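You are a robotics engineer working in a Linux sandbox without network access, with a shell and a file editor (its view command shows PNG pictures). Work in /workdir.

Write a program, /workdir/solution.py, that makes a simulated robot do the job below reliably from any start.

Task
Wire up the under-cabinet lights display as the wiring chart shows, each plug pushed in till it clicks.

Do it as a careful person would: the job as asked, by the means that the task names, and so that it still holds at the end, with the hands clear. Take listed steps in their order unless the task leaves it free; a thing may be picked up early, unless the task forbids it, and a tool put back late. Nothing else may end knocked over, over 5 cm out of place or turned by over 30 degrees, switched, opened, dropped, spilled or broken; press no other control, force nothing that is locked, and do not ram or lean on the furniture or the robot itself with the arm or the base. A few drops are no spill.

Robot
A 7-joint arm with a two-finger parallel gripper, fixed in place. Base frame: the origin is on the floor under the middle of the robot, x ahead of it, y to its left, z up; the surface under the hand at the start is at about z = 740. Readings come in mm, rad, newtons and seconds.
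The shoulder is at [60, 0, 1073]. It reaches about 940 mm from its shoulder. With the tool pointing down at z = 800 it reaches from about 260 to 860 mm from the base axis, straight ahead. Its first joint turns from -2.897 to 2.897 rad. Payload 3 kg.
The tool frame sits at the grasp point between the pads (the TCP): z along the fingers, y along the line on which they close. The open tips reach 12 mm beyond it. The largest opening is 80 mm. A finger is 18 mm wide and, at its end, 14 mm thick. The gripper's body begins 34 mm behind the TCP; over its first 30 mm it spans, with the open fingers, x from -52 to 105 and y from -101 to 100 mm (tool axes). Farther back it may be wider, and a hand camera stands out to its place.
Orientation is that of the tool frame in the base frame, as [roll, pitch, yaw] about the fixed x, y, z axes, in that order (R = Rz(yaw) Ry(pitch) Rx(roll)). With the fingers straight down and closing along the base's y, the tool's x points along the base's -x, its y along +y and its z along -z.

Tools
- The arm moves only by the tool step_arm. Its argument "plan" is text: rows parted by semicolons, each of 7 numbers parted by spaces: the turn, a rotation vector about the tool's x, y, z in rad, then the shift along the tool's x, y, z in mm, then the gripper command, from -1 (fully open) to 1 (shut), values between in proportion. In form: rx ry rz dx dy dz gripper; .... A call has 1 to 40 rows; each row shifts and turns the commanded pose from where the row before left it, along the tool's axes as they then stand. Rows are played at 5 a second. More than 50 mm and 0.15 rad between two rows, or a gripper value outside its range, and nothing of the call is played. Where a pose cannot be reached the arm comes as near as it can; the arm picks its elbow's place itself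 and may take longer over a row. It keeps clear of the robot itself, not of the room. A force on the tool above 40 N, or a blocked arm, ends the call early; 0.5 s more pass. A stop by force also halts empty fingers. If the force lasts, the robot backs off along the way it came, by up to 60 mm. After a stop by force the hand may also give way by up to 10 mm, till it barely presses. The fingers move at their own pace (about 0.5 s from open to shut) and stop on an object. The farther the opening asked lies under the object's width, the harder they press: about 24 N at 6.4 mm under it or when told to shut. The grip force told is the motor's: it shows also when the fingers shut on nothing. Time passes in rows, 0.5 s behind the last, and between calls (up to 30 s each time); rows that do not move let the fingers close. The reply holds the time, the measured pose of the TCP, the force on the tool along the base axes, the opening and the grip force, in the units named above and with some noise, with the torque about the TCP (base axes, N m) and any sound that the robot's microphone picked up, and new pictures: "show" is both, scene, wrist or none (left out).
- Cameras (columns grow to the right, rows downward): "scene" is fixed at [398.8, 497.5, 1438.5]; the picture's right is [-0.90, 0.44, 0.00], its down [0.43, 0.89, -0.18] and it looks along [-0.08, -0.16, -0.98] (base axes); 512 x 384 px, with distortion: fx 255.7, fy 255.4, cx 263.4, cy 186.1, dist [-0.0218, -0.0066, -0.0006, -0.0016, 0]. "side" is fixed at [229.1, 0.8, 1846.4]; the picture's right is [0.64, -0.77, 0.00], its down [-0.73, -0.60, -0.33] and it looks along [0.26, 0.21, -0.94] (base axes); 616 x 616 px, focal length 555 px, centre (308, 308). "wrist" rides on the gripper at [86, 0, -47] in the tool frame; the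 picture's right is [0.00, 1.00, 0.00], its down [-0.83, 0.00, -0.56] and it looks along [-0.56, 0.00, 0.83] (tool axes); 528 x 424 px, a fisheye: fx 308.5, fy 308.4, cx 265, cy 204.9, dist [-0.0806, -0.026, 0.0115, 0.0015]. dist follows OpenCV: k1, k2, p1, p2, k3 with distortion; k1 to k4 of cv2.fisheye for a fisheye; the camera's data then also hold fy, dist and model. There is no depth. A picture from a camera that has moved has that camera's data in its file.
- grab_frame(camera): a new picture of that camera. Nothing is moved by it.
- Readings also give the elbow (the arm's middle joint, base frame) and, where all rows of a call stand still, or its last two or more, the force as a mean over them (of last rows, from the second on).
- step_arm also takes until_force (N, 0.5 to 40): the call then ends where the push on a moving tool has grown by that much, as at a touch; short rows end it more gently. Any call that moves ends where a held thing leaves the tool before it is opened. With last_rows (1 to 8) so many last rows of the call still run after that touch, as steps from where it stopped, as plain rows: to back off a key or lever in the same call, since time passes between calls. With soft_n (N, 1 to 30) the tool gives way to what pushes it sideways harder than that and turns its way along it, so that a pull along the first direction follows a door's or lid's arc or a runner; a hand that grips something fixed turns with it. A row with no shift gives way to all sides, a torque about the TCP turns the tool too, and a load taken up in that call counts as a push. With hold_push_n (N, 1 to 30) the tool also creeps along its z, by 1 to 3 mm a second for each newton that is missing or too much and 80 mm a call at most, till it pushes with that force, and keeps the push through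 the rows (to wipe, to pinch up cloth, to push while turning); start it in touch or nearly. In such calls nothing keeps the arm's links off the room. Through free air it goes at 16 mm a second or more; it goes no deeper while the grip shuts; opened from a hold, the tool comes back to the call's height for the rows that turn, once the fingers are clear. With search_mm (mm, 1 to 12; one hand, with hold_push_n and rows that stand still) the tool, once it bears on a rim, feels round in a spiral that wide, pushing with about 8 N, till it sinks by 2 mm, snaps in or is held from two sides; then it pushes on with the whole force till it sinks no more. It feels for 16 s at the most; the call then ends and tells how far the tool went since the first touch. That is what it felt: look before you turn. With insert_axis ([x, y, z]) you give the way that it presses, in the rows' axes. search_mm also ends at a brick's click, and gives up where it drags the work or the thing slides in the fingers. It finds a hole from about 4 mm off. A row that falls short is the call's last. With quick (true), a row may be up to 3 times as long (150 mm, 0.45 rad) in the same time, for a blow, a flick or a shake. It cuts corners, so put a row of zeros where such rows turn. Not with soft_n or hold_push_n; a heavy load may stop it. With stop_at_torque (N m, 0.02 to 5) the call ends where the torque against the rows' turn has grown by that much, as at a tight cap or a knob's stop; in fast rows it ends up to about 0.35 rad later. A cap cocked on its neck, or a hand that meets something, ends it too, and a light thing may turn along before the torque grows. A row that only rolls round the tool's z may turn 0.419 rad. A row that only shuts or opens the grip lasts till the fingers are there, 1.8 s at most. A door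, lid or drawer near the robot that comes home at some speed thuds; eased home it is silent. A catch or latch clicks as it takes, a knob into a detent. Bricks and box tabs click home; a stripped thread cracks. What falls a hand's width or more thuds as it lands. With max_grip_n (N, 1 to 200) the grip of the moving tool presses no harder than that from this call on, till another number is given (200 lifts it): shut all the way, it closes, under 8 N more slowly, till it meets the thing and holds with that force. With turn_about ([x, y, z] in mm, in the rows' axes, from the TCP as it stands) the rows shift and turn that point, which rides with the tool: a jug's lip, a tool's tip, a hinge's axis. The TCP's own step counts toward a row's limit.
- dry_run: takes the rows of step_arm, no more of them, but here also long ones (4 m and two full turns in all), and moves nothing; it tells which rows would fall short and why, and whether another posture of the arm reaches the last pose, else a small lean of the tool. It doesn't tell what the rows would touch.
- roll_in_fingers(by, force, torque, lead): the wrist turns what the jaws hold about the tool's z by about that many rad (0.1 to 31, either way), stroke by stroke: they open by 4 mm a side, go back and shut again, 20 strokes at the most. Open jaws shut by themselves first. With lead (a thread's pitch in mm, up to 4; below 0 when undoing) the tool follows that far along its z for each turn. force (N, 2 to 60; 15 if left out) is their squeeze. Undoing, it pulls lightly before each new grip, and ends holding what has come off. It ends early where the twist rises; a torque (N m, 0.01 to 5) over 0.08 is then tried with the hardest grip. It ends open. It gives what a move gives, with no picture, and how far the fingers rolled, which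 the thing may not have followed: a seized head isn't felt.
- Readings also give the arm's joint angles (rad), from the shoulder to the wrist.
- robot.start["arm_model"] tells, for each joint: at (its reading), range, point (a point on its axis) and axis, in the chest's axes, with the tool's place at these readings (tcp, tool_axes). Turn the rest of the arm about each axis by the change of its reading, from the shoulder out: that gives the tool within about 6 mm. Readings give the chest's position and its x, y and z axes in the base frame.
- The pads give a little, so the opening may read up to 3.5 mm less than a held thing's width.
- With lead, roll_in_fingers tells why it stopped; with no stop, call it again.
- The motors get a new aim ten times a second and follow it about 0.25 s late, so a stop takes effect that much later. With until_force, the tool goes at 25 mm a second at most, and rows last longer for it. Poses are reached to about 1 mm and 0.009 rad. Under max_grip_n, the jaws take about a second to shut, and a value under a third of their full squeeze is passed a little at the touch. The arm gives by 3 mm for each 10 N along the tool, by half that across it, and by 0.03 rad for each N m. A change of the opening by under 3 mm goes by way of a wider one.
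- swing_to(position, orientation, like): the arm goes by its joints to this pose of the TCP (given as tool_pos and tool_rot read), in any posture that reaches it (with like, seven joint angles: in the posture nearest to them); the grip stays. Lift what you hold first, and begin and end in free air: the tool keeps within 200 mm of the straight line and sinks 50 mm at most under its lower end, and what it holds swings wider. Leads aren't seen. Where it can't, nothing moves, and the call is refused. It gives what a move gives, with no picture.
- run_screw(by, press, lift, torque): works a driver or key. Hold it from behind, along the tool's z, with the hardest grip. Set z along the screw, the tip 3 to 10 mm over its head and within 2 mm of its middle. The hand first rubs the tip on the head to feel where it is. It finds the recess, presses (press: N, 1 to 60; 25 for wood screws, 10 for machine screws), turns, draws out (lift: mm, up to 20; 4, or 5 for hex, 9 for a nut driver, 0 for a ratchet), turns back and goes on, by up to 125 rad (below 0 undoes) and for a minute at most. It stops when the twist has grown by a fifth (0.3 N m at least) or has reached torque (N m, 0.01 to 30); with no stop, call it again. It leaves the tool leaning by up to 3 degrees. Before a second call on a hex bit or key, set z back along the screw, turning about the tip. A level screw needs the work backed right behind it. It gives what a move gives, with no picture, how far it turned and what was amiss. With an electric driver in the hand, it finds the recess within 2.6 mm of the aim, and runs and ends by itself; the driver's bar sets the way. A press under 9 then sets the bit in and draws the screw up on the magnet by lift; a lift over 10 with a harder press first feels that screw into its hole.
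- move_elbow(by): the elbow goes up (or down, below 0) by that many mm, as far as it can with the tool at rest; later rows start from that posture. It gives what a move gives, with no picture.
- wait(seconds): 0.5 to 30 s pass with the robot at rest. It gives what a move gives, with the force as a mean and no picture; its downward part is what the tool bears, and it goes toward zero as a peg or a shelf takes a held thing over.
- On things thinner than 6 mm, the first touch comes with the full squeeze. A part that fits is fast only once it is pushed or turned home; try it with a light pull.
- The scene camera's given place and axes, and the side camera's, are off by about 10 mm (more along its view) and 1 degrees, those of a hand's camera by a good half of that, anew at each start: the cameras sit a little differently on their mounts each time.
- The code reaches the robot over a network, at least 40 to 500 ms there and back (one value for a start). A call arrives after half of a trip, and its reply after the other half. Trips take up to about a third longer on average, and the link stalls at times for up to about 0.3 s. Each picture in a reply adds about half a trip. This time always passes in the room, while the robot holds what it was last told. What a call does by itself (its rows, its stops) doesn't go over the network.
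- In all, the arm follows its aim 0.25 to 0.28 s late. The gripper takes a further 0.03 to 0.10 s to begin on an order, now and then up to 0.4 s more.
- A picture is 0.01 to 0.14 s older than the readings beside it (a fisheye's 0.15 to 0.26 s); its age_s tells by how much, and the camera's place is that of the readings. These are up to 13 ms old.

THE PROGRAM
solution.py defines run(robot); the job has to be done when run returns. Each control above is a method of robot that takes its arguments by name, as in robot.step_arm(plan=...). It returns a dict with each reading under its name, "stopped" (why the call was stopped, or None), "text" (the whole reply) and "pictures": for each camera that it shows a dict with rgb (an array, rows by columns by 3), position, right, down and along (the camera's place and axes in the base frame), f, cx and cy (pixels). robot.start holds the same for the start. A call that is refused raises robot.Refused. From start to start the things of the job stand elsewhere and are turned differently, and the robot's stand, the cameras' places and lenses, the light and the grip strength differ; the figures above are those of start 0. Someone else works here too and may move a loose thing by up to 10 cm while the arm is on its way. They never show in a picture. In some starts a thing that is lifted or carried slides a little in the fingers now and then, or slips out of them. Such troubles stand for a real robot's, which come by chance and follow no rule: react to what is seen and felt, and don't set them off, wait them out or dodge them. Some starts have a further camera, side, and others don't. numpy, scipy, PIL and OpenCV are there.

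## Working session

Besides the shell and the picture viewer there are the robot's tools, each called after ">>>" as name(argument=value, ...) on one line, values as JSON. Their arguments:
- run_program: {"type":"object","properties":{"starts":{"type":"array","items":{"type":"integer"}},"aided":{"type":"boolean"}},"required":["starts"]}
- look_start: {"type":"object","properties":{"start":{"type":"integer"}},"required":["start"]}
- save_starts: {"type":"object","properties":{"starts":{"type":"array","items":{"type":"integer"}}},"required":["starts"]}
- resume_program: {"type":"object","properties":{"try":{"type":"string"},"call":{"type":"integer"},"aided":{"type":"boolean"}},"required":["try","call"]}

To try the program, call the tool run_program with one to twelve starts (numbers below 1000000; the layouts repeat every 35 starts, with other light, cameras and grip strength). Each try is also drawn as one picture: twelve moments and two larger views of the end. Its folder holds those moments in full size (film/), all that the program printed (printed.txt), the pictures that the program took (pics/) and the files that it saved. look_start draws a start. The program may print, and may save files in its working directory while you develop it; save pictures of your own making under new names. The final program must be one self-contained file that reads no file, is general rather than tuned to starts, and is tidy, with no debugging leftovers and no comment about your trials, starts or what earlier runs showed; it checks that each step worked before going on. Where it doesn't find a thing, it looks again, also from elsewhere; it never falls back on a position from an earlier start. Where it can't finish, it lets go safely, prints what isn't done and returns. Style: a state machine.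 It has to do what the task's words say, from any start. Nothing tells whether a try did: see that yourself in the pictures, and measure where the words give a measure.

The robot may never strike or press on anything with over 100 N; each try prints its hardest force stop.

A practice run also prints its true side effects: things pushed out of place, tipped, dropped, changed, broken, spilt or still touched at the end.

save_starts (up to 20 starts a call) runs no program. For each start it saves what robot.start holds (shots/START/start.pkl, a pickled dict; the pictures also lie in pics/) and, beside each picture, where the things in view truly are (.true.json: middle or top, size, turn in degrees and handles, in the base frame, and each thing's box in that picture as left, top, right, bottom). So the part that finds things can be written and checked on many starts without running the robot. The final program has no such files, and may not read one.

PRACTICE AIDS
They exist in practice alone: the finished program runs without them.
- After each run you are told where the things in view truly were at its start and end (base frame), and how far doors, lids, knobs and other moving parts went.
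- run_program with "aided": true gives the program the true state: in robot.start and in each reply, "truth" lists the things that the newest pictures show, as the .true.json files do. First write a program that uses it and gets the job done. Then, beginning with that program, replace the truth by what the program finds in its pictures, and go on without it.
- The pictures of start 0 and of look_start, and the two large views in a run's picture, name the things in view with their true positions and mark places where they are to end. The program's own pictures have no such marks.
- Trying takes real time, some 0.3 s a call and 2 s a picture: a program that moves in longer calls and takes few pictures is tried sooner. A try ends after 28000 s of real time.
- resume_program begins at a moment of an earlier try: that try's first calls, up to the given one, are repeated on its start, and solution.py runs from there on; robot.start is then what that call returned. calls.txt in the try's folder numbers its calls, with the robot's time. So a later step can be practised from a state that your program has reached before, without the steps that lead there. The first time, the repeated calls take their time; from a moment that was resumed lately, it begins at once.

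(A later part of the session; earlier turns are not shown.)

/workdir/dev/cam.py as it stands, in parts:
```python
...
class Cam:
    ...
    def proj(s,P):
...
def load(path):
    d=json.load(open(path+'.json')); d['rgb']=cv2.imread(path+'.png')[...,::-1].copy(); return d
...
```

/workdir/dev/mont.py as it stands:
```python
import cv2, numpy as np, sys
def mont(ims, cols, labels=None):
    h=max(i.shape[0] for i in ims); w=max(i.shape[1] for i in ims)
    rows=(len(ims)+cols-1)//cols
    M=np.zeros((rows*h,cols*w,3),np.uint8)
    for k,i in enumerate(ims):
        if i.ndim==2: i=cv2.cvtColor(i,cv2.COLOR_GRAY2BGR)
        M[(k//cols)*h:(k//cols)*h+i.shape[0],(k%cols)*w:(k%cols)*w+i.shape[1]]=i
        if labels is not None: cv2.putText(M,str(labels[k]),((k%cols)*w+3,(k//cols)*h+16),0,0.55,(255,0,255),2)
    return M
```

View /workdir/v/a.png

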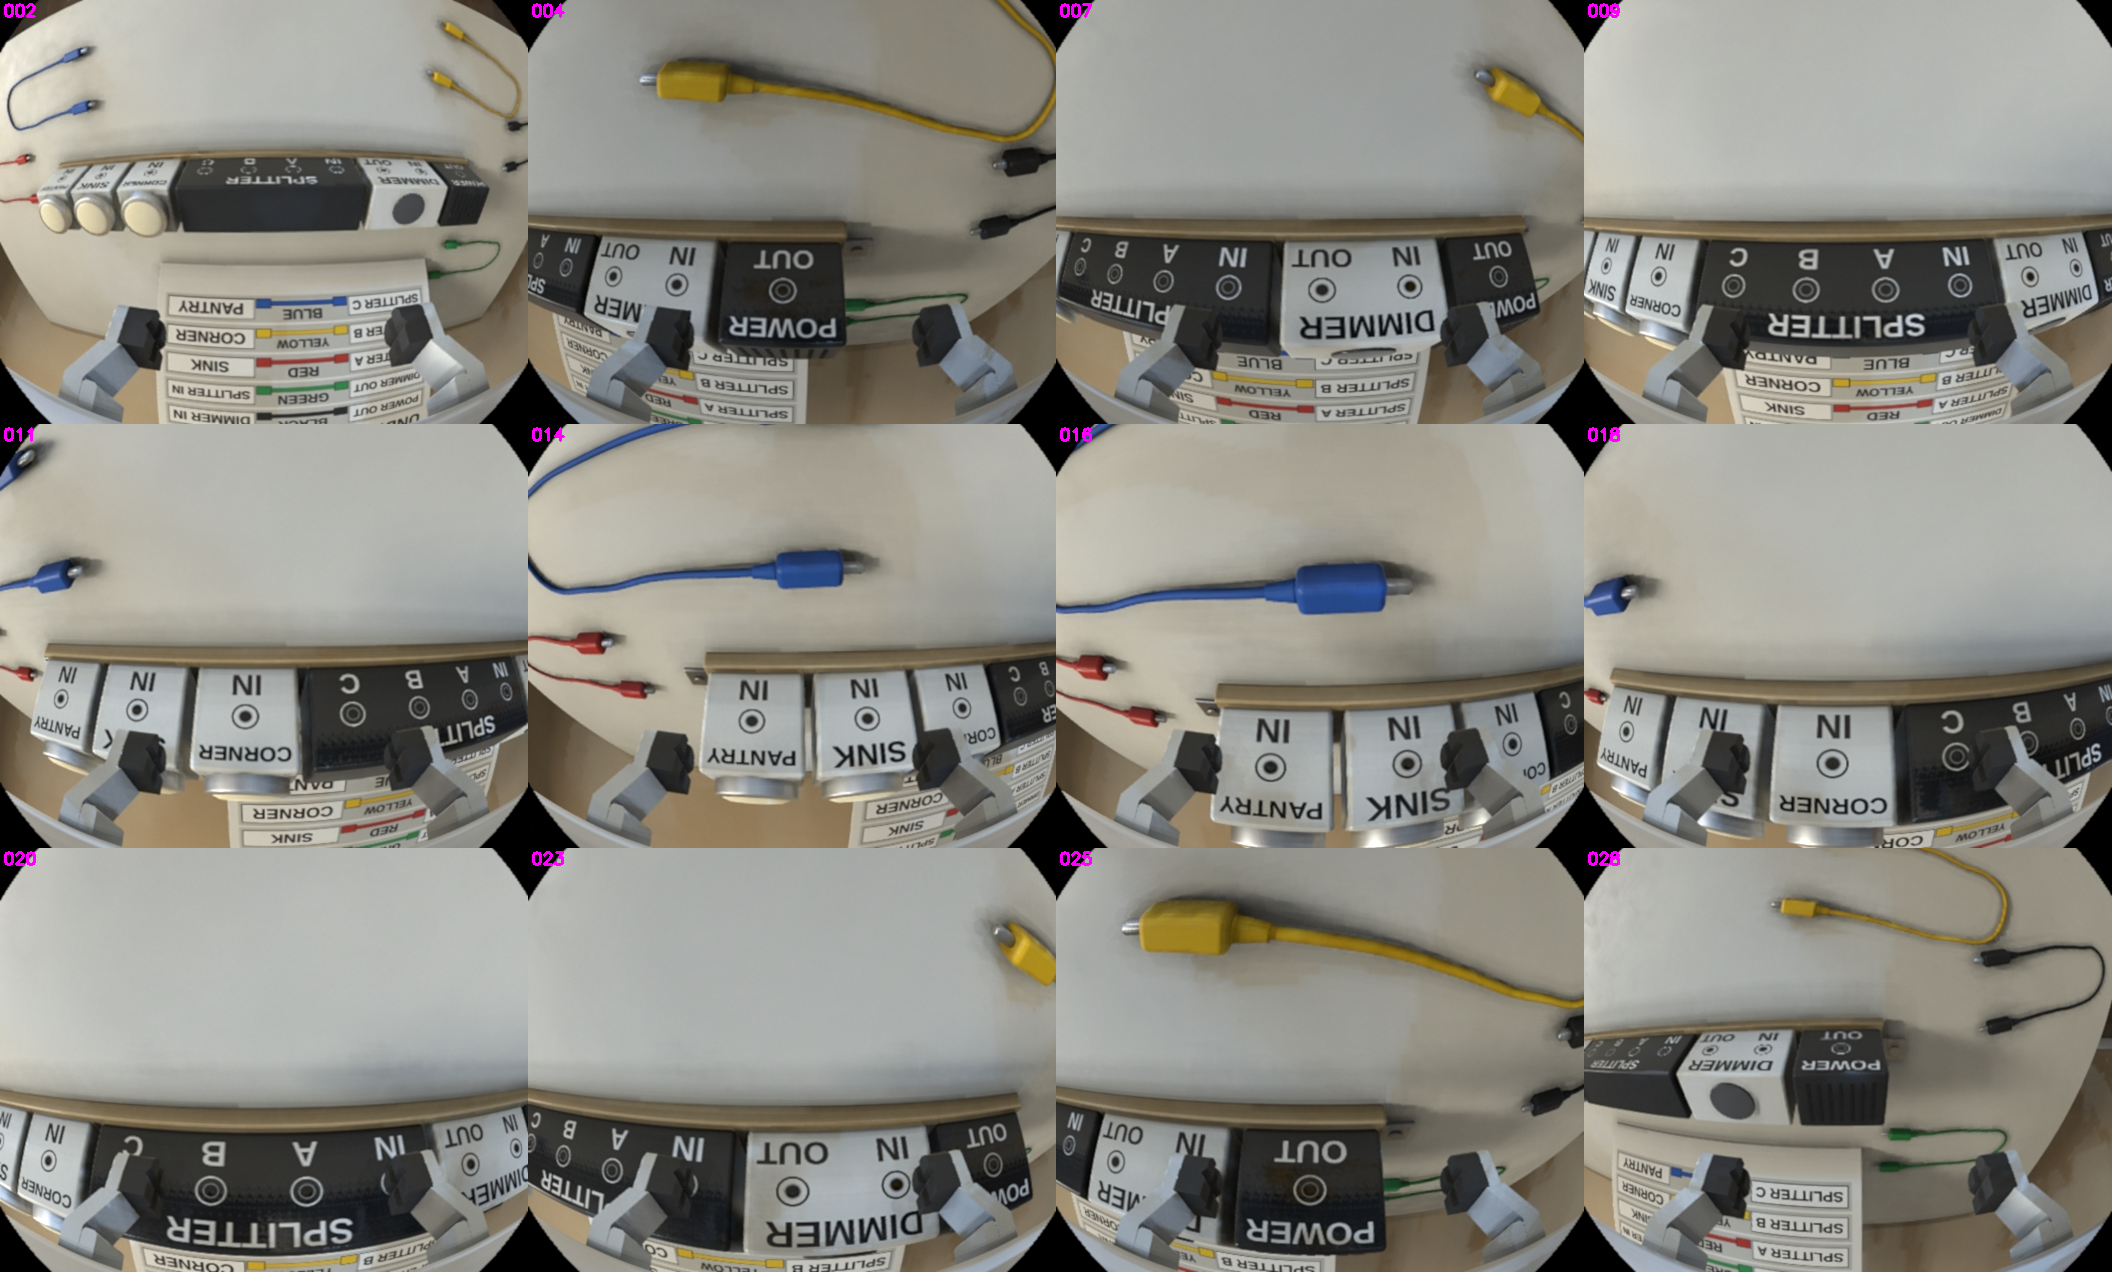

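View /workdir/v/b.png

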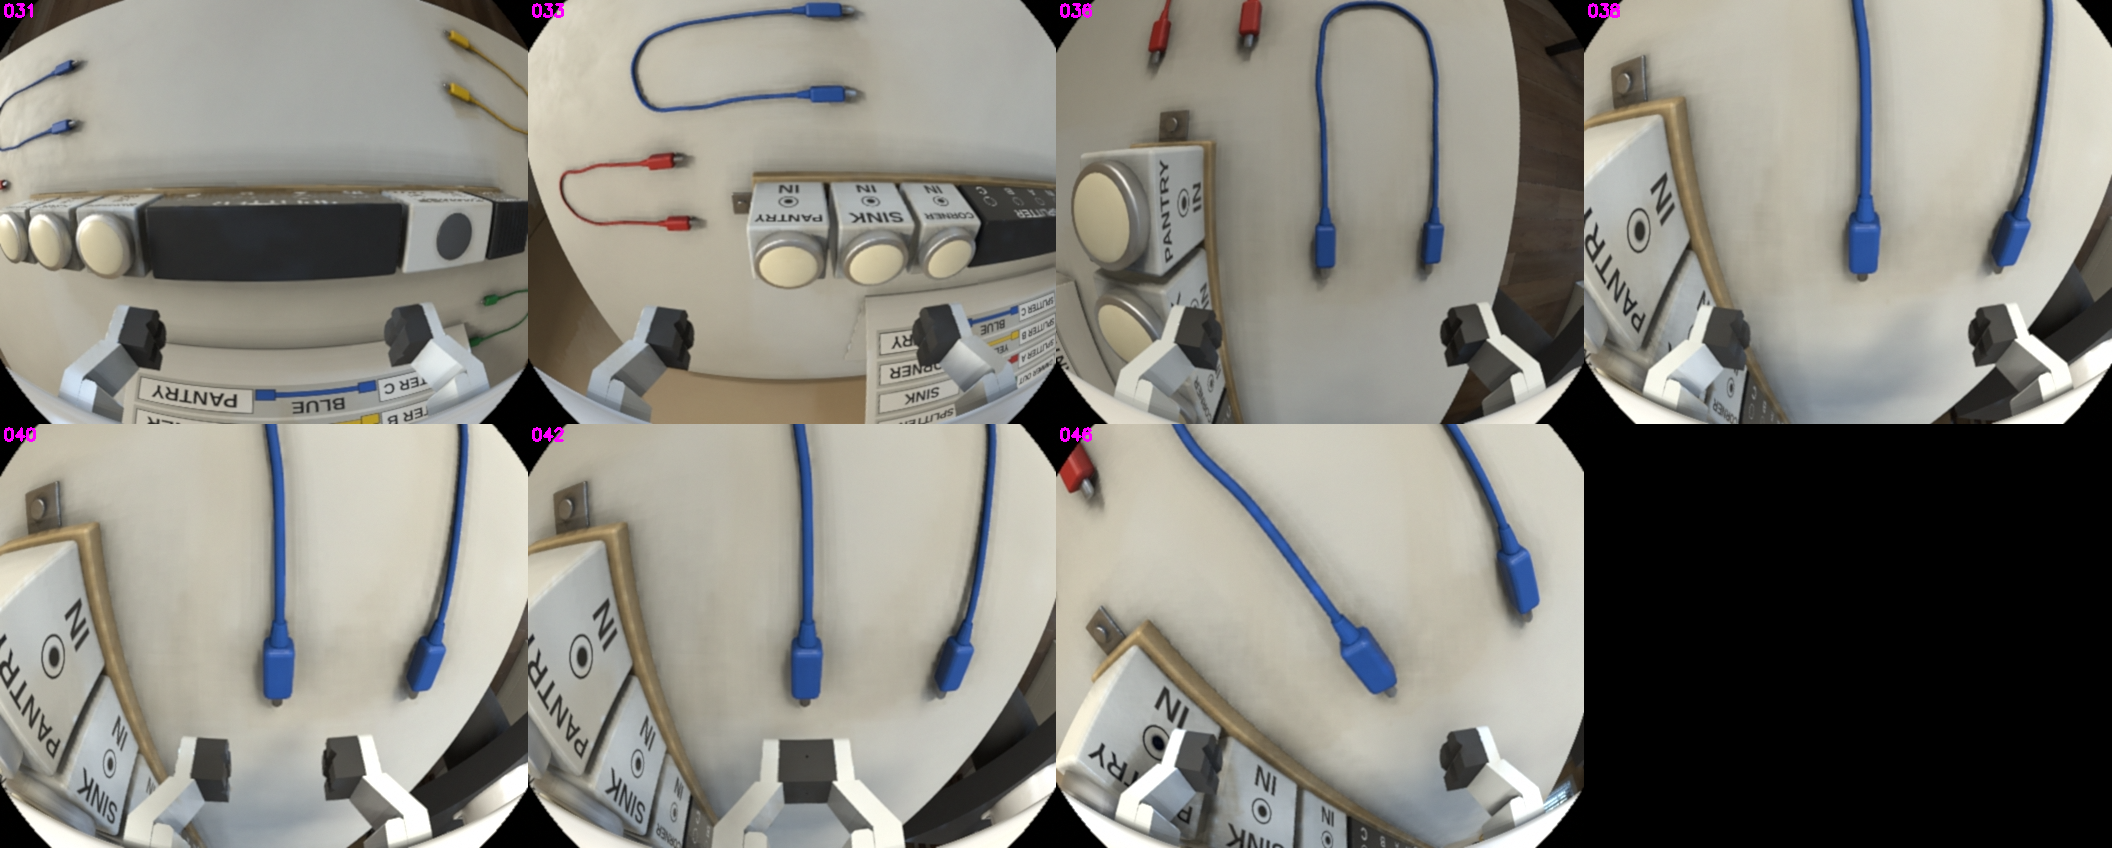

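```bash
cd /workdir; cat > dev/ba0.py <<'E'
import sys,glob; sys.path.insert(0,'dev')
from cam import *; from mont import *
from scipy.optimize import least_squares
from scipy.spatial.transform import Rotation as Rot
np.set_printoptions(precision=2,suppress=True,linewidth=160)
L=pickle.load(open('runs/003_start0/log.pkl','rb'))
W=[(a,b['pictures']['wrist']) for a,b in L if 'wrist' in b['pictures']]
for a,p in W[:6]:
    R=Rot.from_euler('xyz',a['tool_rot']).as_matrix(); c=Cam(p)
    print(R.T@(c.p-a['tool_pos']), Rot.from_matrix(R.T@c.R).as_euler('xyz',degrees=True),p['age_s'])
for i in range(8):
    a=pickle.load(open(f'shots/{i}/start.pkl','rb')); p=a['pictures']['wrist']
    R=Rot.from_euler('xyz',a['tool_rot']).as_matrix(); c=Cam(p)
    print(i,R.T@(c.p-a['tool_pos']), Rot.from_matrix(R.T@c.R).as_euler('xyz',degrees=True),p['f'],p['cx'],p['cy'],p['dist'])
obs={1:{0:(782,290),1:(676,285),2:(613,276),3:(565,267)},2:{0:(1498,276),1:(1409,287),2:(1322,290),3:(1228,287),4:(1163,281),5:(1115,274)},
3:{1:(2076,268),2:(2030,277),3:(1956,286),4:(1885,290),5:(1805,290),6:(1734,286),7:(1658,276),8:(1606,266)},
4:{4:(469,699),5:(419,707),6:(352,714),7:(245,716),8:(137,710),9:(61,699)},5:{9:(751,721),8:(867,718),7:(962,708),6:(1020,696)},
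6:{9:(1270,767),8:(1407,763),7:(1512,744)},7:{9:(1626,731),7:(1832,763),6:(1956,756)},8:{7:(48,1160),5:(211,1191),4:(306,1192),2:(471,1164)},
9:{5:(563,1156),4:(611,1169),2:(792,1191),1:(896,1185),0:(993,1164)},10:{0:(1309,1190),2:(1115,1162)}}
O=[(k,j,np.array(uv)%[528,424]) for k,o in obs.items() for j,uv in o.items()]
def cam(k,x):
    c=Cam(W[k][1]); c.p=c.p+c.R@x[:3]; c.R=c.R@Rot.from_rotvec(x[3:6]/100).as_matrix(); return c
def res(x):
    P=x[6:].reshape(-1,3)
    return np.r_[np.concatenate([cam(k,x).proj(P[j])-uv for k,j,uv in O]),x[:3]/20,x[3:6]/4]
x=np.r_[np.zeros(6),np.array([[248+40*j+20,511-40*j-20,790] for j in range(10)]).ravel()]
for it in range(3):
    s=least_squares(res,x); x=s.x; P=x[6:].reshape(-1,3)
    u=P[9]-P[0];u[2]=0;u/=np.linalg.norm(u); n=np.array([-u[1],u[0],0]); z=np.array([0,0,1.])
    print(x[:6],np.sqrt(np.mean(s.fun**2)))
    g=np.arange(-12,12.01,.1); A,B=np.meshgrid(g,g)
    O2=[]
    for k,j,uv in O:
        c=cam(k,x); m=c.proj(P[j]+A[...,None]*u+B[...,None]*z).astype(np.float32)
        im=cv2.remap(c.rgb.mean(2).astype(np.float32),m[...,0],m[...,1],cv2.INTER_CUBIC)
        r=np.hypot(A,B)[30:-30,30:-30]; T=np.exp(-(r-6.3)**2/1.0).astype(np.float32)
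        sc=cv2.matchTemplate(im,T,cv2.TM_CCOEFF_NORMED,mask=((r>4.2)&(r<8.5)).astype(np.float32))*(1 if j in(0,3,4,5,6) else -1)
        yy,xx=np.unravel_index(sc.argmax(),sc.shape)
        O2.append((k,j,c.proj(P[j]+(xx-30)*.1*u+(yy-30)*.1*z)))
    O=O2
print(P,(P-P[0])@np.array([u,n,z]).T)
print(np.sqrt(np.diag(np.linalg.inv(s.jac.T@s.jac)))[:9]*np.sqrt(np.mean(s.fun**2)))
for k in obs: print(k,np.array([cam(k,x).proj(P[j])-uv for kk,j,uv in O if kk==k]).T.round(1).tolist())
A,B=np.meshgrid(np.arange(-70,600,.4),np.arange(65,-55,-.4)); ims=[]
for k in (1,2,3,4,5,0):
    c=cam(k,x); m=c.proj(P[0]+A[...,None]*u+B[...,None]*z).astype(np.float32)
    ims.append(cv2.remap(c.rgb[...,::-1].copy(),m[...,0],m[...,1],cv2.INTER_CUBIC))
cv2.imwrite('v/a.png',mont(ims[:5],1))
pickle.dump(x,open('dev/x0.pkl','wb'))
cv2.imwrite('v/b.png',mont([cv2.imread(f'shots/{i}/pics/000_wrist.png')[250:] for i in range(12)],3))
E
python3 dev/ba0.py
```

```text
[ 86.52  -0.45 -46.88] [-34.24  -0.06  90.23] 0.248
[ 86.61  -0.19 -47.6 ] [-34.24   0.1   89.92] 0.228
[ 86.53  -0.34 -47.02] [-34.3   -0.16  90.04] 0.234
[ 86.14  -0.25 -47.08] [-34.36  -0.06  90.1 ] 0.233
[ 86.41  -0.34 -47.19] [-34.2   -0.06  90.06] 0.239
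[ 86.22  -0.27 -47.23] [-34.16  -0.03  90.07] 0.233
0 [ 85.8   -0.56 -47.  ] [-34.22   0.06  90.07] 308.5 265.0 204.9 [-0.08 -0.03  0.01  0.  ]
1 [ 86.7   -0.12 -46.9 ] [-34.22  -0.08  90.07] 308.5 265.0 204.9 [-0.08 -0.03  0.01  0.  ]
2 [ 86.1    0.92 -46.7 ] [-34.23   0.05  90.11] 308.5 265.0 204.9 [-0.08 -0.03  0.01  0.  ]
3 [ 83.8    0.88 -44.3 ] [-34.18  -0.08  89.98] 308.5 265.0 204.9 [-0.08 -0.03  0.01  0.  ]
4 [ 85.9    0.74 -47.  ] [-34.23   0.06  89.98] 308.5 265.0 204.9 [-0.08 -0.03  0.01  0.  ]
5 [ 86.5   -0.27 -46.7 ] [-34.17   0.03  89.94] 308.5 265.0 204.9 [-0.08 -0.03  0.01  0.  ]
6 [ 85.1   -0.07 -46.8 ] [-34.15   0.07  90.03] 308.5 265.0 204.9 [-0.08 -0.03  0.01  0.  ]
7 [ 86.3    0.64 -47.  ] [-34.28   0.11  89.94] 308.5 265.0 204.9 [-0.08 -0.03  0.01  0.  ]
[-2.39  1.38 -7.22 -0.89 -0.02 -0.09] 0.666861665038919
[-6.49 -3.36 -2.25 -1.02 -0.01 -0.12] 0.5353129994142484
[-4.95 -2.15 -3.23 -1.15  0.02 -0.1 ] 0.5035129216065217
[[285.22 460.94 789.25]
 [330.74 415.7  789.08]
 [365.28 379.84 789.45]
 [404.27 342.51 789.11]
 [434.54 309.43 789.9 ]
 [466.63 277.81 789.86]
 [498.34 245.4  789.87]
 [541.75 203.1  789.54]
 [588.63 156.31 789.59]
 [634.99 109.49 789.87]] [[  0.     0.     0.  ]
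 [ 64.18   0.35  -0.17]
 [113.96  -0.47   0.21]
 [167.92   0.84  -0.14]
 [212.72  -1.04   0.66]
 [257.77  -0.6    0.61]
 [303.11  -0.99   0.62]
 [363.72  -0.06   0.29]
 [429.95   0.17   0.34]
 [495.84   0.     0.62]]
[8.22 4.55 5.75 0.9  0.13 0.07 6.56 6.44 6.81]
1 [[0.2, -0.0, -0.5, -0.2], [-0.2, 0.2, 0.5, 0.6]]
2 [[-0.3, -0.9, 0.2, 0.1, -0.7, -0.9], [1.2, 0.7, 0.5, 0.2, 0.4, 0.1]]
3 [[-0.0, 1.0, -0.1, 1.4, 1.3, 0.2, 1.1, 0.6], [-0.5, -0.7, -0.8, -0.7, -0.6, -0.6, -0.6, -0.4]]
4 [[-0.0, -0.2, -0.6, -0.2, -0.3, -0.3], [0.3, 0.3, 0.2, -0.0, -0.0, 0.1]]
5 [[0.3, -0.2, -0.1, 0.3], [0.2, 0.0, 0.2, 0.3]]
6 [[-0.2, 0.2, 0.4], [-0.6, 0.2, 0.9]]
7 [[0.0, 0.2, 0.4], [0.4, 0.0, 0.1]]
8 [[-0.6, -0.8, -1.1, -1.3], [-0.2, 0.1, 0.1, -0.2]]
9 [[0.5, 0.6, 0.4, 0.7, 0.4], [0.2, -0.0, -0.4, -0.3, -0.4]]
10 [[-0.4, -0.3], [-0.2, 0.5]]
```

View /workdir/v/a.png

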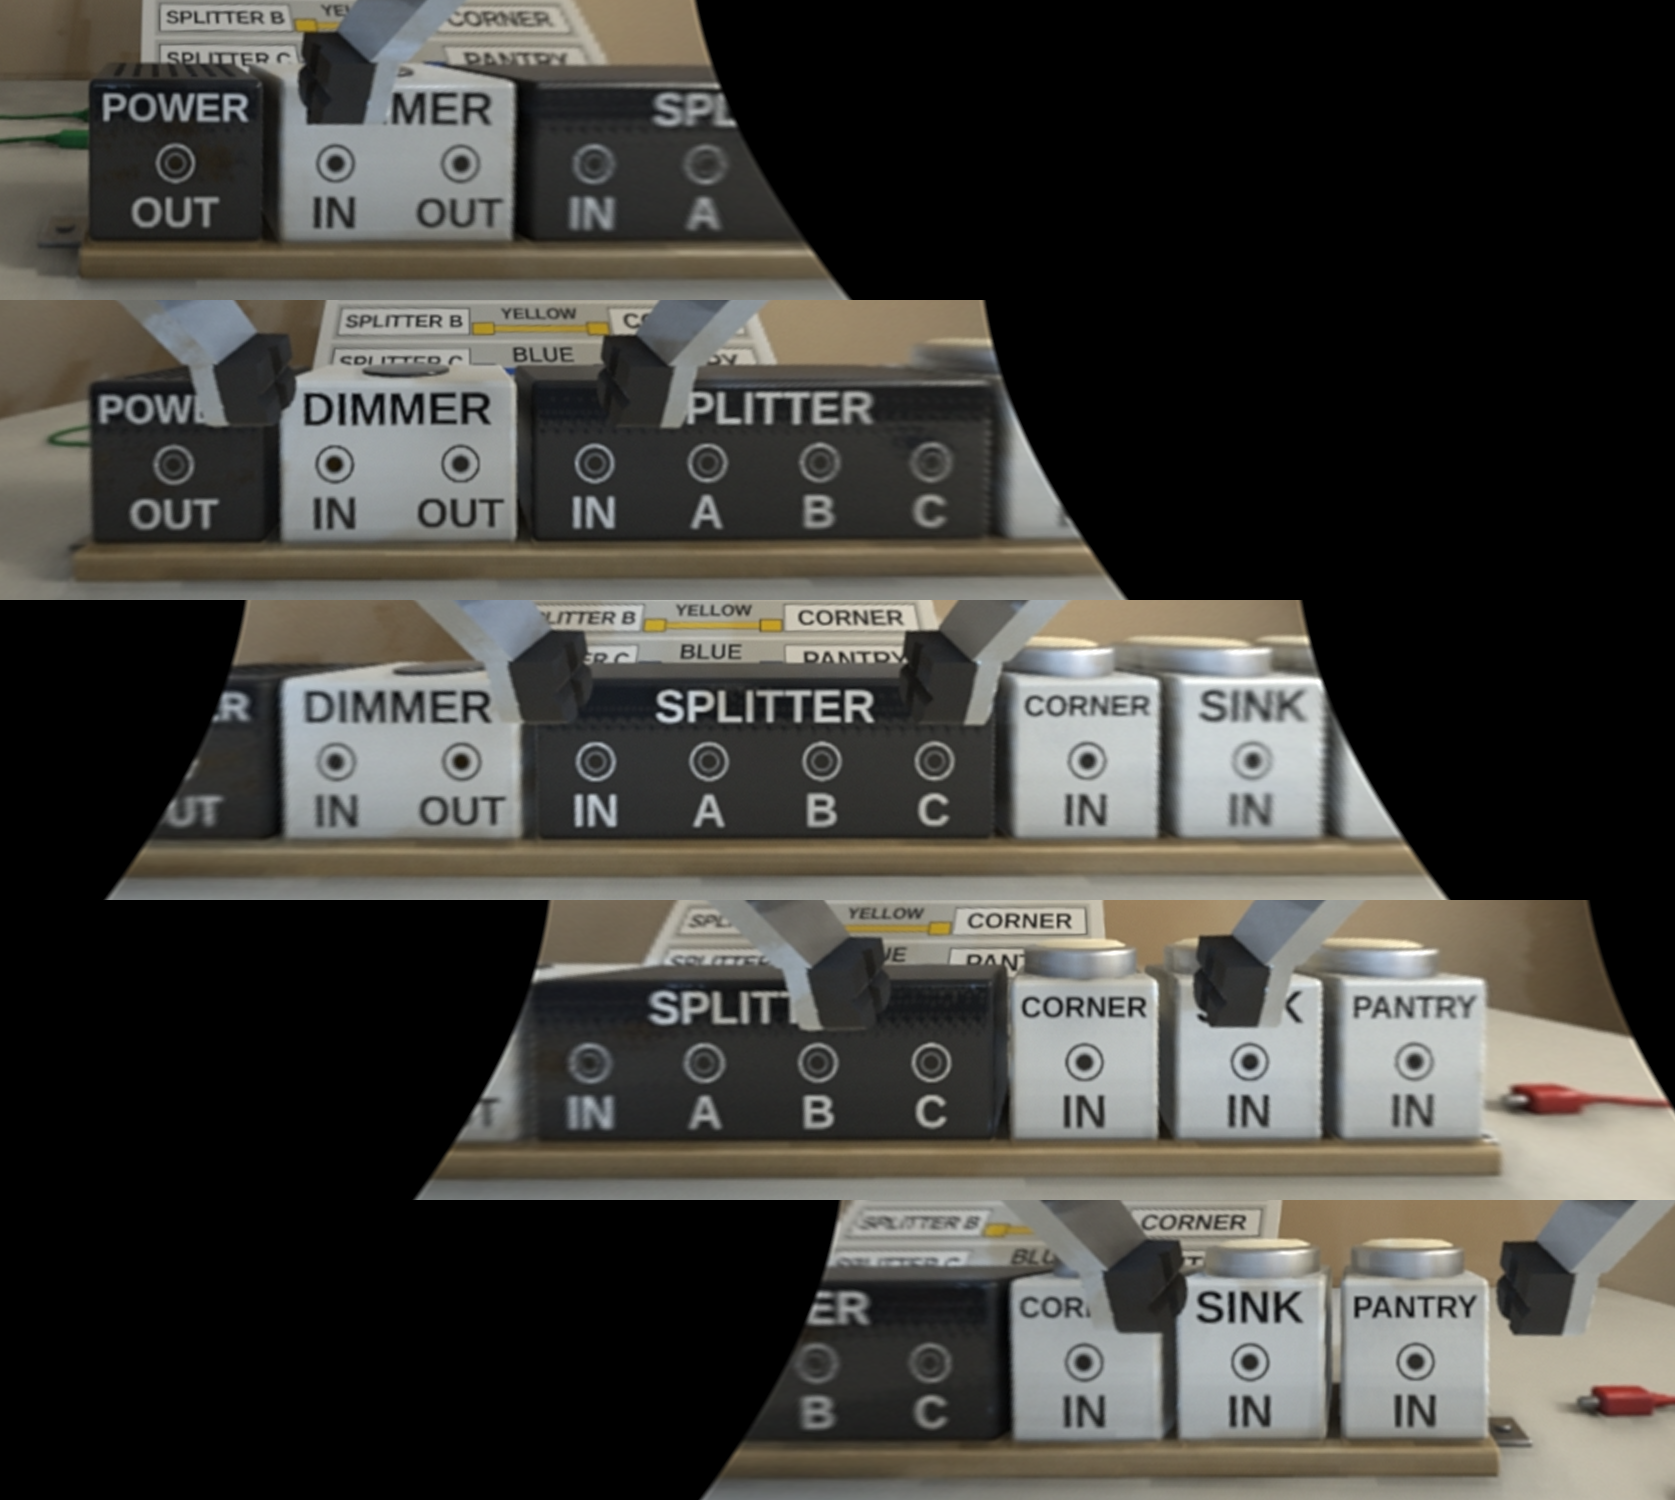

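View /workdir/v/b.png

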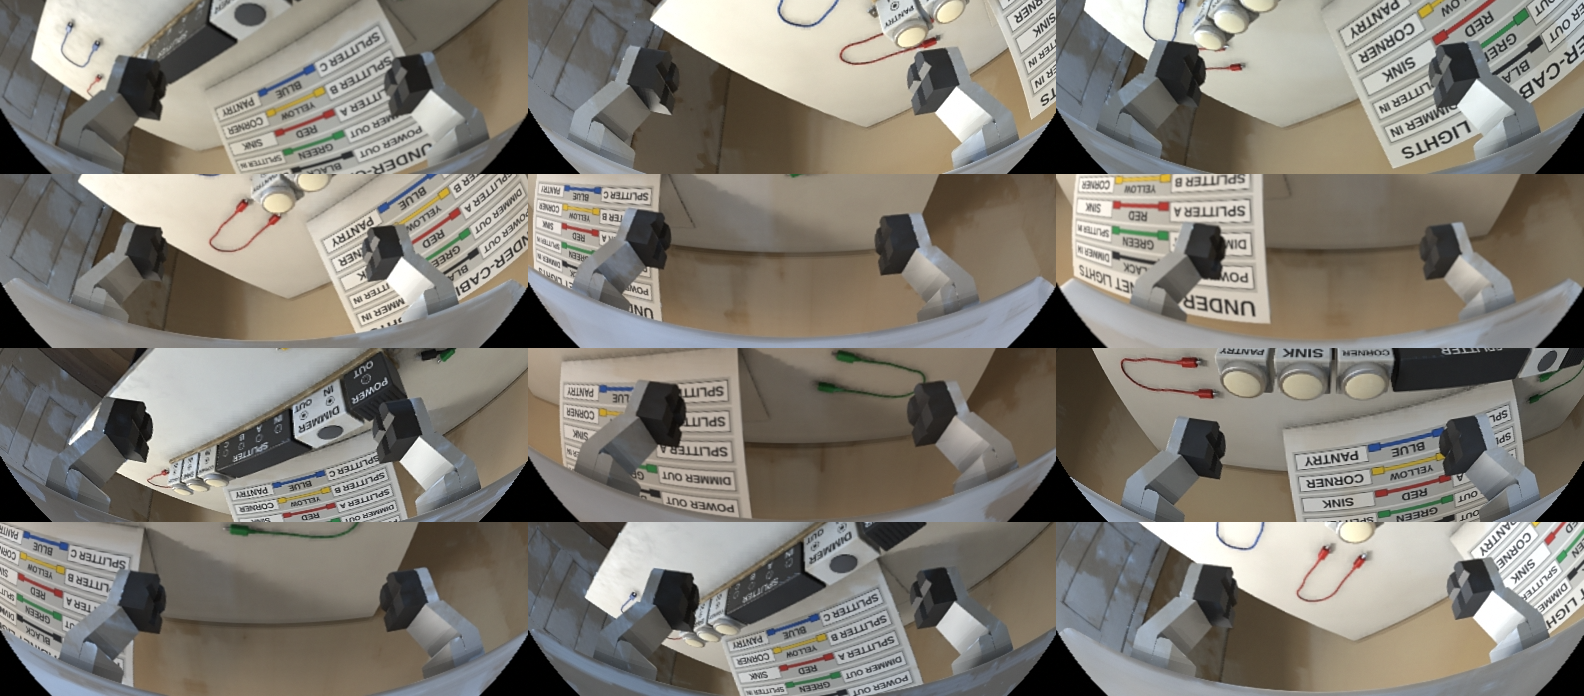

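```bash
cd /workdir; cat > dev/basic.py <<'E'
import numpy as np, cv2, pickle, time
from scipy.spatial.transform import Rotation as Rot
np.set_printoptions(precision=2,suppress=True,linewidth=160)
def frame(heading, tilt=0., roll=0.):
    h=np.array([np.cos(heading),np.sin(heading),0]); up=np.array([0,0,1.])
    z=-up*np.cos(tilt)+h*np.sin(tilt); x=-h*np.cos(tilt)-up*np.sin(tilt)
    return Rot.from_rotvec(h*roll).as_matrix()@np.array([x,np.cross(z,x),z]).T
class Arm:
    def __init__(s,robot):
        s.robot=robot; s.g=-1; s.take(robot.start); s.log=[]; s.cp=s.p; s.cR=s.R
    def take(s,r):
        s.r=r; s.p=np.array(r['tool_pos']); s.R=Rot.from_euler('xyz',r['tool_rot']).as_matrix(); return r
    def go(s,p=None,R=None,step=40,turn=0.13,hold=0,**kw):
        R=s.cR if R is None else R; p=s.cp if p is None else np.array(p,float)
        w=Rot.from_matrix(s.cR.T@R).as_rotvec()
        n=int(max(1,np.ceil(np.linalg.norm(p-s.cp)/step),np.ceil(np.linalg.norm(w)/turn)))
        rows=[];Rc=s.cR
        for k in range(n):
            d=Rc.T@(p-s.cp)/n; rows.append([*(w/n),*d,s.g]); Rc=Rc@Rot.from_rotvec(w/n).as_matrix()
        rows+=[[0]*6+[s.g]]*hold
        r=s.take(s.robot.step_arm(plan=';'.join(' '.join(f'{v:.5f}' for v in r) for r in rows),**kw))
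        print('go',n,'err',(s.p-p),Rot.from_matrix(R.T@s.R).as_rotvec()*1000,r['stopped'],r['wrist_force'],r['gripper_width'],r['t'],{k:v for k,v in r.items() if k not in s.robot.start and 'allow' not in k})
        s.cp,s.cR=(s.p,s.R) if r['stopped'] else (p,R)
        return r
    def grip(s,g,**kw):
        s.g=g; r=s.take(s.robot.step_arm(plan=f'0 0 0 0 0 0 {g};0 0 0 0 0 0 {g}',**kw)); print('grip',r['gripper_width'],r['gripper_force'],s.p,r['wrist_force']); return r
    def snap(s,c='wrist'):
        r=s.robot.grab_frame(camera=c); s.log.append((s.r,r)); return r
E
cat dev/basic.py > solution.py; cat >> solution.py <<'E'
def run(robot):
    a=Arm(robot)
    o=np.array([285,461,740.]); u=np.array([.7054,-.7088,0]); n=np.array([.7088,.7054,0]); z=np.array([0,0,1.]); h=np.arctan2(n[1],n[0])
    P=lambda s,t,v:o+s*u+t*n+v*z
    a.go(P(250,-60,250),frame(h)); a.go(); a.go(hold=3); a.go(hold=3); a.snap()
    for s,t,v,y,ti,ro in [(250,-70,130,0,0.15,0),(150,-70,120,-.6,.15,0),(150,-70,120,.6,.15,0),(250,-60,130,0,0.1,.4),(250,-60,130,0,0.1,-.4),(370,-70,120,.6,.15,0),(370,-70,120,-.6,.15,0),(250,-50,60,0,0.2,0),(250,-70,70,0,-0.2,0)]:
        a.go(P(s,t,v),frame(h+y,ti,ro)); a.go(hold=2); a.snap()
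    a.go(P(250,-120,100),frame(h))
    hp=np.radians(48+90); d=np.array([np.cos(hp),np.sin(hp),0]); c=np.array([512,27,740.])
    a.g=0.2
    a.go(c+100*z,frame(hp,0.2),hold=2); a.snap()
    a.go(c+40*z,hold=2); a.snap()
    a.go(c+22*z,hold=2)
    a.go(c+5*z,step=1,until_force=3); print(a.r['text'])
    a.go(a.cp+1.5*z,hold=2); a.snap()
    a.grip(1); a.snap()
    a.go(a.cp+35*z,hold=2,step=10); r=a.snap(); print([t for t in r['truth'] if 'blue' in t['name']],a.p)
    a.snap('side')
    a.go(P(303,-120,50),frame(h,0.2),step=15,hold=2); a.snap()
    a.go(P(303,-45,50),frame(h,0.2),step=15,hold=2); r=a.snap(); print([t for t in r['truth'] if 'blue' in t['name']],a.p)
    a.snap('scene')
    pickle.dump(a.log,open('log.pkl','wb'))
E
```

```text
(no output)
```

>>> run_program(starts=[0], aided=true)

```text
start 0: the program ran to its end; ended at 56 s after 51 calls; force stops 0; side effects: cl blue pluga is still touched; picture: runs/004_start0/film.png
truly, at the start (base frame, mm): black lead middle [69.0, 594.0, 743.0]; black plug middle [176.0, 573.0, 746.0], turned -120.0 degrees; black plug middle [140.0, 511.0, 746.0], turned -120.0 degrees; green lead middle [307.0, 720.0, 743.0]; green plug middle [401.0, 664.0, 746.0], turned -140.0 degrees; green plug middle [346.0, 618.0, 746.0], turned -140.0 degrees; red lead middle [805.0, -30.0, 743.0]; red plug middle [705.0, 14.0, 746.0], turned 47.0 degrees; red plug middle [755.0, 67.0, 746.0], turned 47.0 degrees; yellow lead middle [146.0, 433.0, 743.0]; yellow plug middle [233.0, 366.0, 746.0], turned -147.0 degrees; yellow plug middle [172.0, 327.0, 746.0], turned -147.0 degrees; blue lead middle [612.0, -15.0, 743.0]; blue plug middle [512.0, 27.0, 746.0], turned 48.0 degrees; blue plug middle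 [560.0, 80.0, 746.0], turned 48.0 degrees
truly, at the end (base frame, mm): black lead middle [69.0, 594.0, 743.0]; black plug middle [176.0, 573.0, 746.0], turned -120.0 degrees; black plug middle [140.0, 511.0, 746.0], turned -120.0 degrees; green lead middle [307.0, 720.0, 743.0]; green plug middle [401.0, 664.0, 746.0], turned -140.0 degrees; green plug middle [346.0, 618.0, 746.0], turned -140.0 degrees; red lead middle [805.0, -30.0, 743.0]; red plug middle [705.0, 14.0, 746.0], turned 47.0 degrees; red plug middle [755.0, 67.0, 746.0], turned 47.0 degrees; yellow lead middle [146.0, 433.0, 743.0]; yellow plug middle [233.0, 366.0, 746.0], turned -147.0 degrees; yellow plug middle [172.0, 327.0, 746.0], turned -147.0 degrees; blue lead middle [424.0, 101.0, 752.0]; blue plug middle [467.0, 215.0, 780.0], turned -45.0 degrees; blue plug middle [548.0, 90.0, 746.0], turned -72.0 degrees; wiring chart middle [613.0, 520.0, 873.0], turned -46.0 degrees
 0.9] [ 1.59  1.   -0.04] None [-0.5, 0.1, -0.5] 31.7 42.7 {'mean force': [0.3, -0.48, -0.25]}
go 17 err [-0.1  0.2  9. ] [ 1.59  1.   -0.04] stopped in row 11: the force on the tool changed by as much as was asked; the commanded pose now lies on the row's line, as far along as the tool got [-1.2, -0.2, 5.1] 31.7 45.5 {'stopped in row 11': "the force on the tool changed by as much as was asked; the commanded pose now lies on the row's line, as far along as the tool got"}
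t: 45.5
tool_pos: [511.9, 27.2, 754.0]
tool_rot: [-3.14, 0.199, -0.733]
wrist_force: [-1.2, -0.2, 5.1]
wrist_torque: [-0.08, 0.05, -0.05]
gripper_width: 31.7
gripper_force: 0.2
joint angles: [0.3, 0.478, -0.215, 2.386, 0.55, 0.485, -2.82]
elbow: [271.6, 46.5, 1318.9]
joints allow a turn about the tool's z of: [5.236, -1.92]
chest position: [-0.0, -0.2, 1073.0]
chest axes: [[1.0, 0.0, 0.0], [0.0, 1.0, 0.0], [0.0, 0.0, 1.0]]
stopped in row 11: the force on the tool changed by as much as was asked; the commanded pose now lies on the row's line, as far along as the tool got
go 1 err [ 0.8 -0.3  0.3] [0. 0. 0.] None [0.2, -0.2, 0.2] 31.7 46.7 {'mean force': [0.19, -0.04, 0.03]}
grip 12.5 24.3 [512.7  26.9 755.8] [0.0, 0.1, 0.6]
go 4 err [ 0.  -1.  -0.7] [ 0. -2.  0.] None [0.4, 0.3, -0.8] 12.5 49.8 {'mean force': [-0.01, 0.32, -0.32]}
[{'name': 'blue lead', 'centre': [611.0, -15.0, 752.0], 'corners': [[576.0, 66.0, 746.0], [527.0, 12.0, 780.0], [632.0, -70.0, 747.0], [670.0, -29.0, 742.0]], 'top_z': 780.0}, {'name': 'blue plug', 'centre': [512.0, 27.0, 781.0], 'size': [13.0, 13.0, 48.0], 'yaw': 47.0, 'tilt': 91, 'foot_top_z': [774.0, 788.0]}, {'name': 'blue plug', 'centre': [560.0, 80.0, 746.0], 'size': [13.0, 13.0, 48.0], 'yaw': 48.0, 'tilt': 90, 'foot_top_z': [740.0, 753.0]}] [511.9  26.2 789.8]
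go 13 err [-0.18 -0.49 -0.4 ] [-6.31 -0.99 -3.53] None [0.5, -0.7, -0.2] 12.5 53.6 {'mean force': [-0.37, 0.44, 0.01]}
go 5 err [-0.44  0.31 -0.7 ] [-5.31 -1.    1.37] None [0.3, -0.1, 0.0] 12.5 55.6 {'mean force': [-0.1, 0.24, -0.2]}
[{'name': 'blue lead', 'centre': [424.0, 101.0, 752.0], 'corners': [[368.0, 106.0, 749.0], [403.0, 47.0, 742.0], [528.0, 83.0, 746.0], [451.0, 200.0, 780.0]], 'top_z': 780.0}, {'name': 'blue plug', 'centre': [467.0, 215.0, 780.0], 'size': [13.0, 13.0, 48.0], 'yaw': -45.0, 'tilt': 91, 'foot_top_z': [773.0, 787.0]}, {'name': 'blue plug', 'centre': [548.0, 90.0, 746.0], 'size': [13.0, 13.0, 48.0], 'yaw': -72.0, 'tilt': 90, 'foot_top_z': [740.0, 753.0]}] [466.4 214.8 789.3]
```

```bash
cd /workdir; cut -c1-75 runs/004_start0/printed.txt | head -27; cat > dev/show.py <<'E'
import sys,glob; sys.path.insert(0,'/workdir/dev')
from mont import *
# show.py run slice cols scale
run=glob.glob(f'/workdir/runs/{sys.argv[1]}*')[0]
f=sorted(glob.glob(run+'/pics/*.png'),key=lambda x:int(x.split('/')[-1].split('_')[0]))
a=sys.argv[2]
if ':' in a: f=eval(f'f[{a}]')
elif '-' in a:
    lo,hi=map(int,a.split('-')); f=[x for x in f if lo<=int(x.split('/')[-1].split('_')[0])<=hi]
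else: f=[x for x in f if int(x.split('/')[-1].split('_')[0]) in map(int,a.split(','))]
s=float(sys.argv[4]) if len(sys.argv)>4 else 1
cv2.imwrite('/workdir/v/a.png',mont([cv2.resize(cv2.imread(x)[:424,:528] if 'side' not in x else cv2.resize(cv2.imread(x),(424,424)),None,fx=s,fy=s,interpolation=cv2.INTER_AREA if s<1 else cv2.INTER_CUBIC) for x in f],int(sys.argv[3]),[x.split('/')[-1].split('_')[0] for x in f]))
E
python3 dev/show.py 004 -9: 3
```

```text
go 8 err [-0.32  2.12 -3.6 ] [-0.6 -2.  -2.6] None [-0.9, 1.0, 0.6] 79.9 2.
go 1 err [ 0.08  0.42 -3.7 ] [-0.6 -2.  -2.6] None [0.6, -0.2, 0.0] 79.9 4.
go 1 err [ 0.08  0.52 -3.7 ] [-0.6 -2.  -2.6] None [-0.1, -0.4, -0.6] 79.9 
go 1 err [ 0.08  0.52 -3.7 ] [-0.6 -2.  -2.6] None [-0.4, 0.3, 0.6] 79.9 7.
go 4 err [1.67 1.38 0.3 ] [-0.98  3.   -2.57] None [-0.5, -0.3, -0.5] 79.9 
go 1 err [1.37 1.28 0.1 ] [ 1.21  5.   -2.57] None [0.5, -0.1, -0.1] 79.9 9
go 5 err [-0.69  1.4  -0.2 ] [-1.08 -0.    3.36] None [0.7, -0.3, 0.2] 79.9
go 1 err [-0.69  1.1   0.  ] [-3.83  1.   -1.58] None [0.6, -0.7, 0.2] 79.9
go 10 err [0.11 0.2  0.  ] [ 0.17 -4.   -1.58] None [0.6, 0.1, 0.5] 79.9 15
go 1 err [ 0.01  0.5  -0.2 ] [ 1.95 -2.    2.38] None [0.1, 0.4, 1.1] 79.9 
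go 6 err [ 0.98 -0.98 -1.2 ] [-1.76 -1.9  -0.43] None [0.4, -0.8, 0.5] 79.9
go 1 err [ 0.88 -0.78 -1.2 ] [ 0.05 -1.12 -2.26] None [-0.2, 0.4, -0.4] 79.
go 7 err [ 0.48 -0.88 -0.3 ] [ 5.12 -3.17  5.1 ] None [0.8, -0.2, 0.3] 79.9
go 1 err [ 0.28 -0.48 -0.4 ] [-0.07 -3.04  2.86] None [-0.3, -0.2, 0.0] 79.
go 6 err [ 1.02 -0.17 -0.1 ] [-1.53 -2.    0.4 ] None [0.4, 0.4, -0.2] 79.9
go 1 err [ 0.72  0.03 -0.2 ] [0.77 0.   2.37] None [-0.1, 0.4, -0.1] 79.9 2
go 10 err [-0.08  0.03 -0.1 ] [-3.38 -0.    1.39] None [0.1, 0.8, 0.3] 79.9
go 1 err [ 0.02 -0.07  0.1 ] [-3.83  0.   -1.58] None [-0.6, -0.2, -0.4] 79
go 5 err [-0.31 -1.03  0.8 ] [3.67 1.   0.39] None [-0.3, 0.6, 1.0] 79.9 31
go 1 err [-0.11 -0.93  1.  ] [-0.12  1.    2.35] None [0.4, 0.5, 0.1] 79.9 
go 4 err [-0.83 -0.02  0.6 ] [ 2.93 -5.99  3.35] None [0.4, 0.9, -0.3] 79.9
go 1 err [-0.83  0.08  0.5 ] [ 2.93 -5.99  3.35] None [-0.5, -0.2, 0.0] 79.
go 2 err [-0.29 -1.15 -1.5 ] [ 1.59 -2.    1.4 ] None [-0.7, 0.6, 0.6] 79.9
go 13 err [-0.6 -1.5  0.1] [ 1.59 -1.   -0.04] None [0.1, -0.2, -0.8] 31.7 
go 2 err [-0.4 -0.4 -0.1] [ 1.59  1.   -0.04] None [0.3, 0.4, 0.1] 31.7 41.
go 1 err [ 1.  -0.8  0.9] [ 1.59  1.   -0.04] None [-0.5, 0.1, -0.5] 31.7 4
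go 17 err [-0.1  0.2  9. ] [ 1.59  1.   -0.04] stopped in row 11: the force
```

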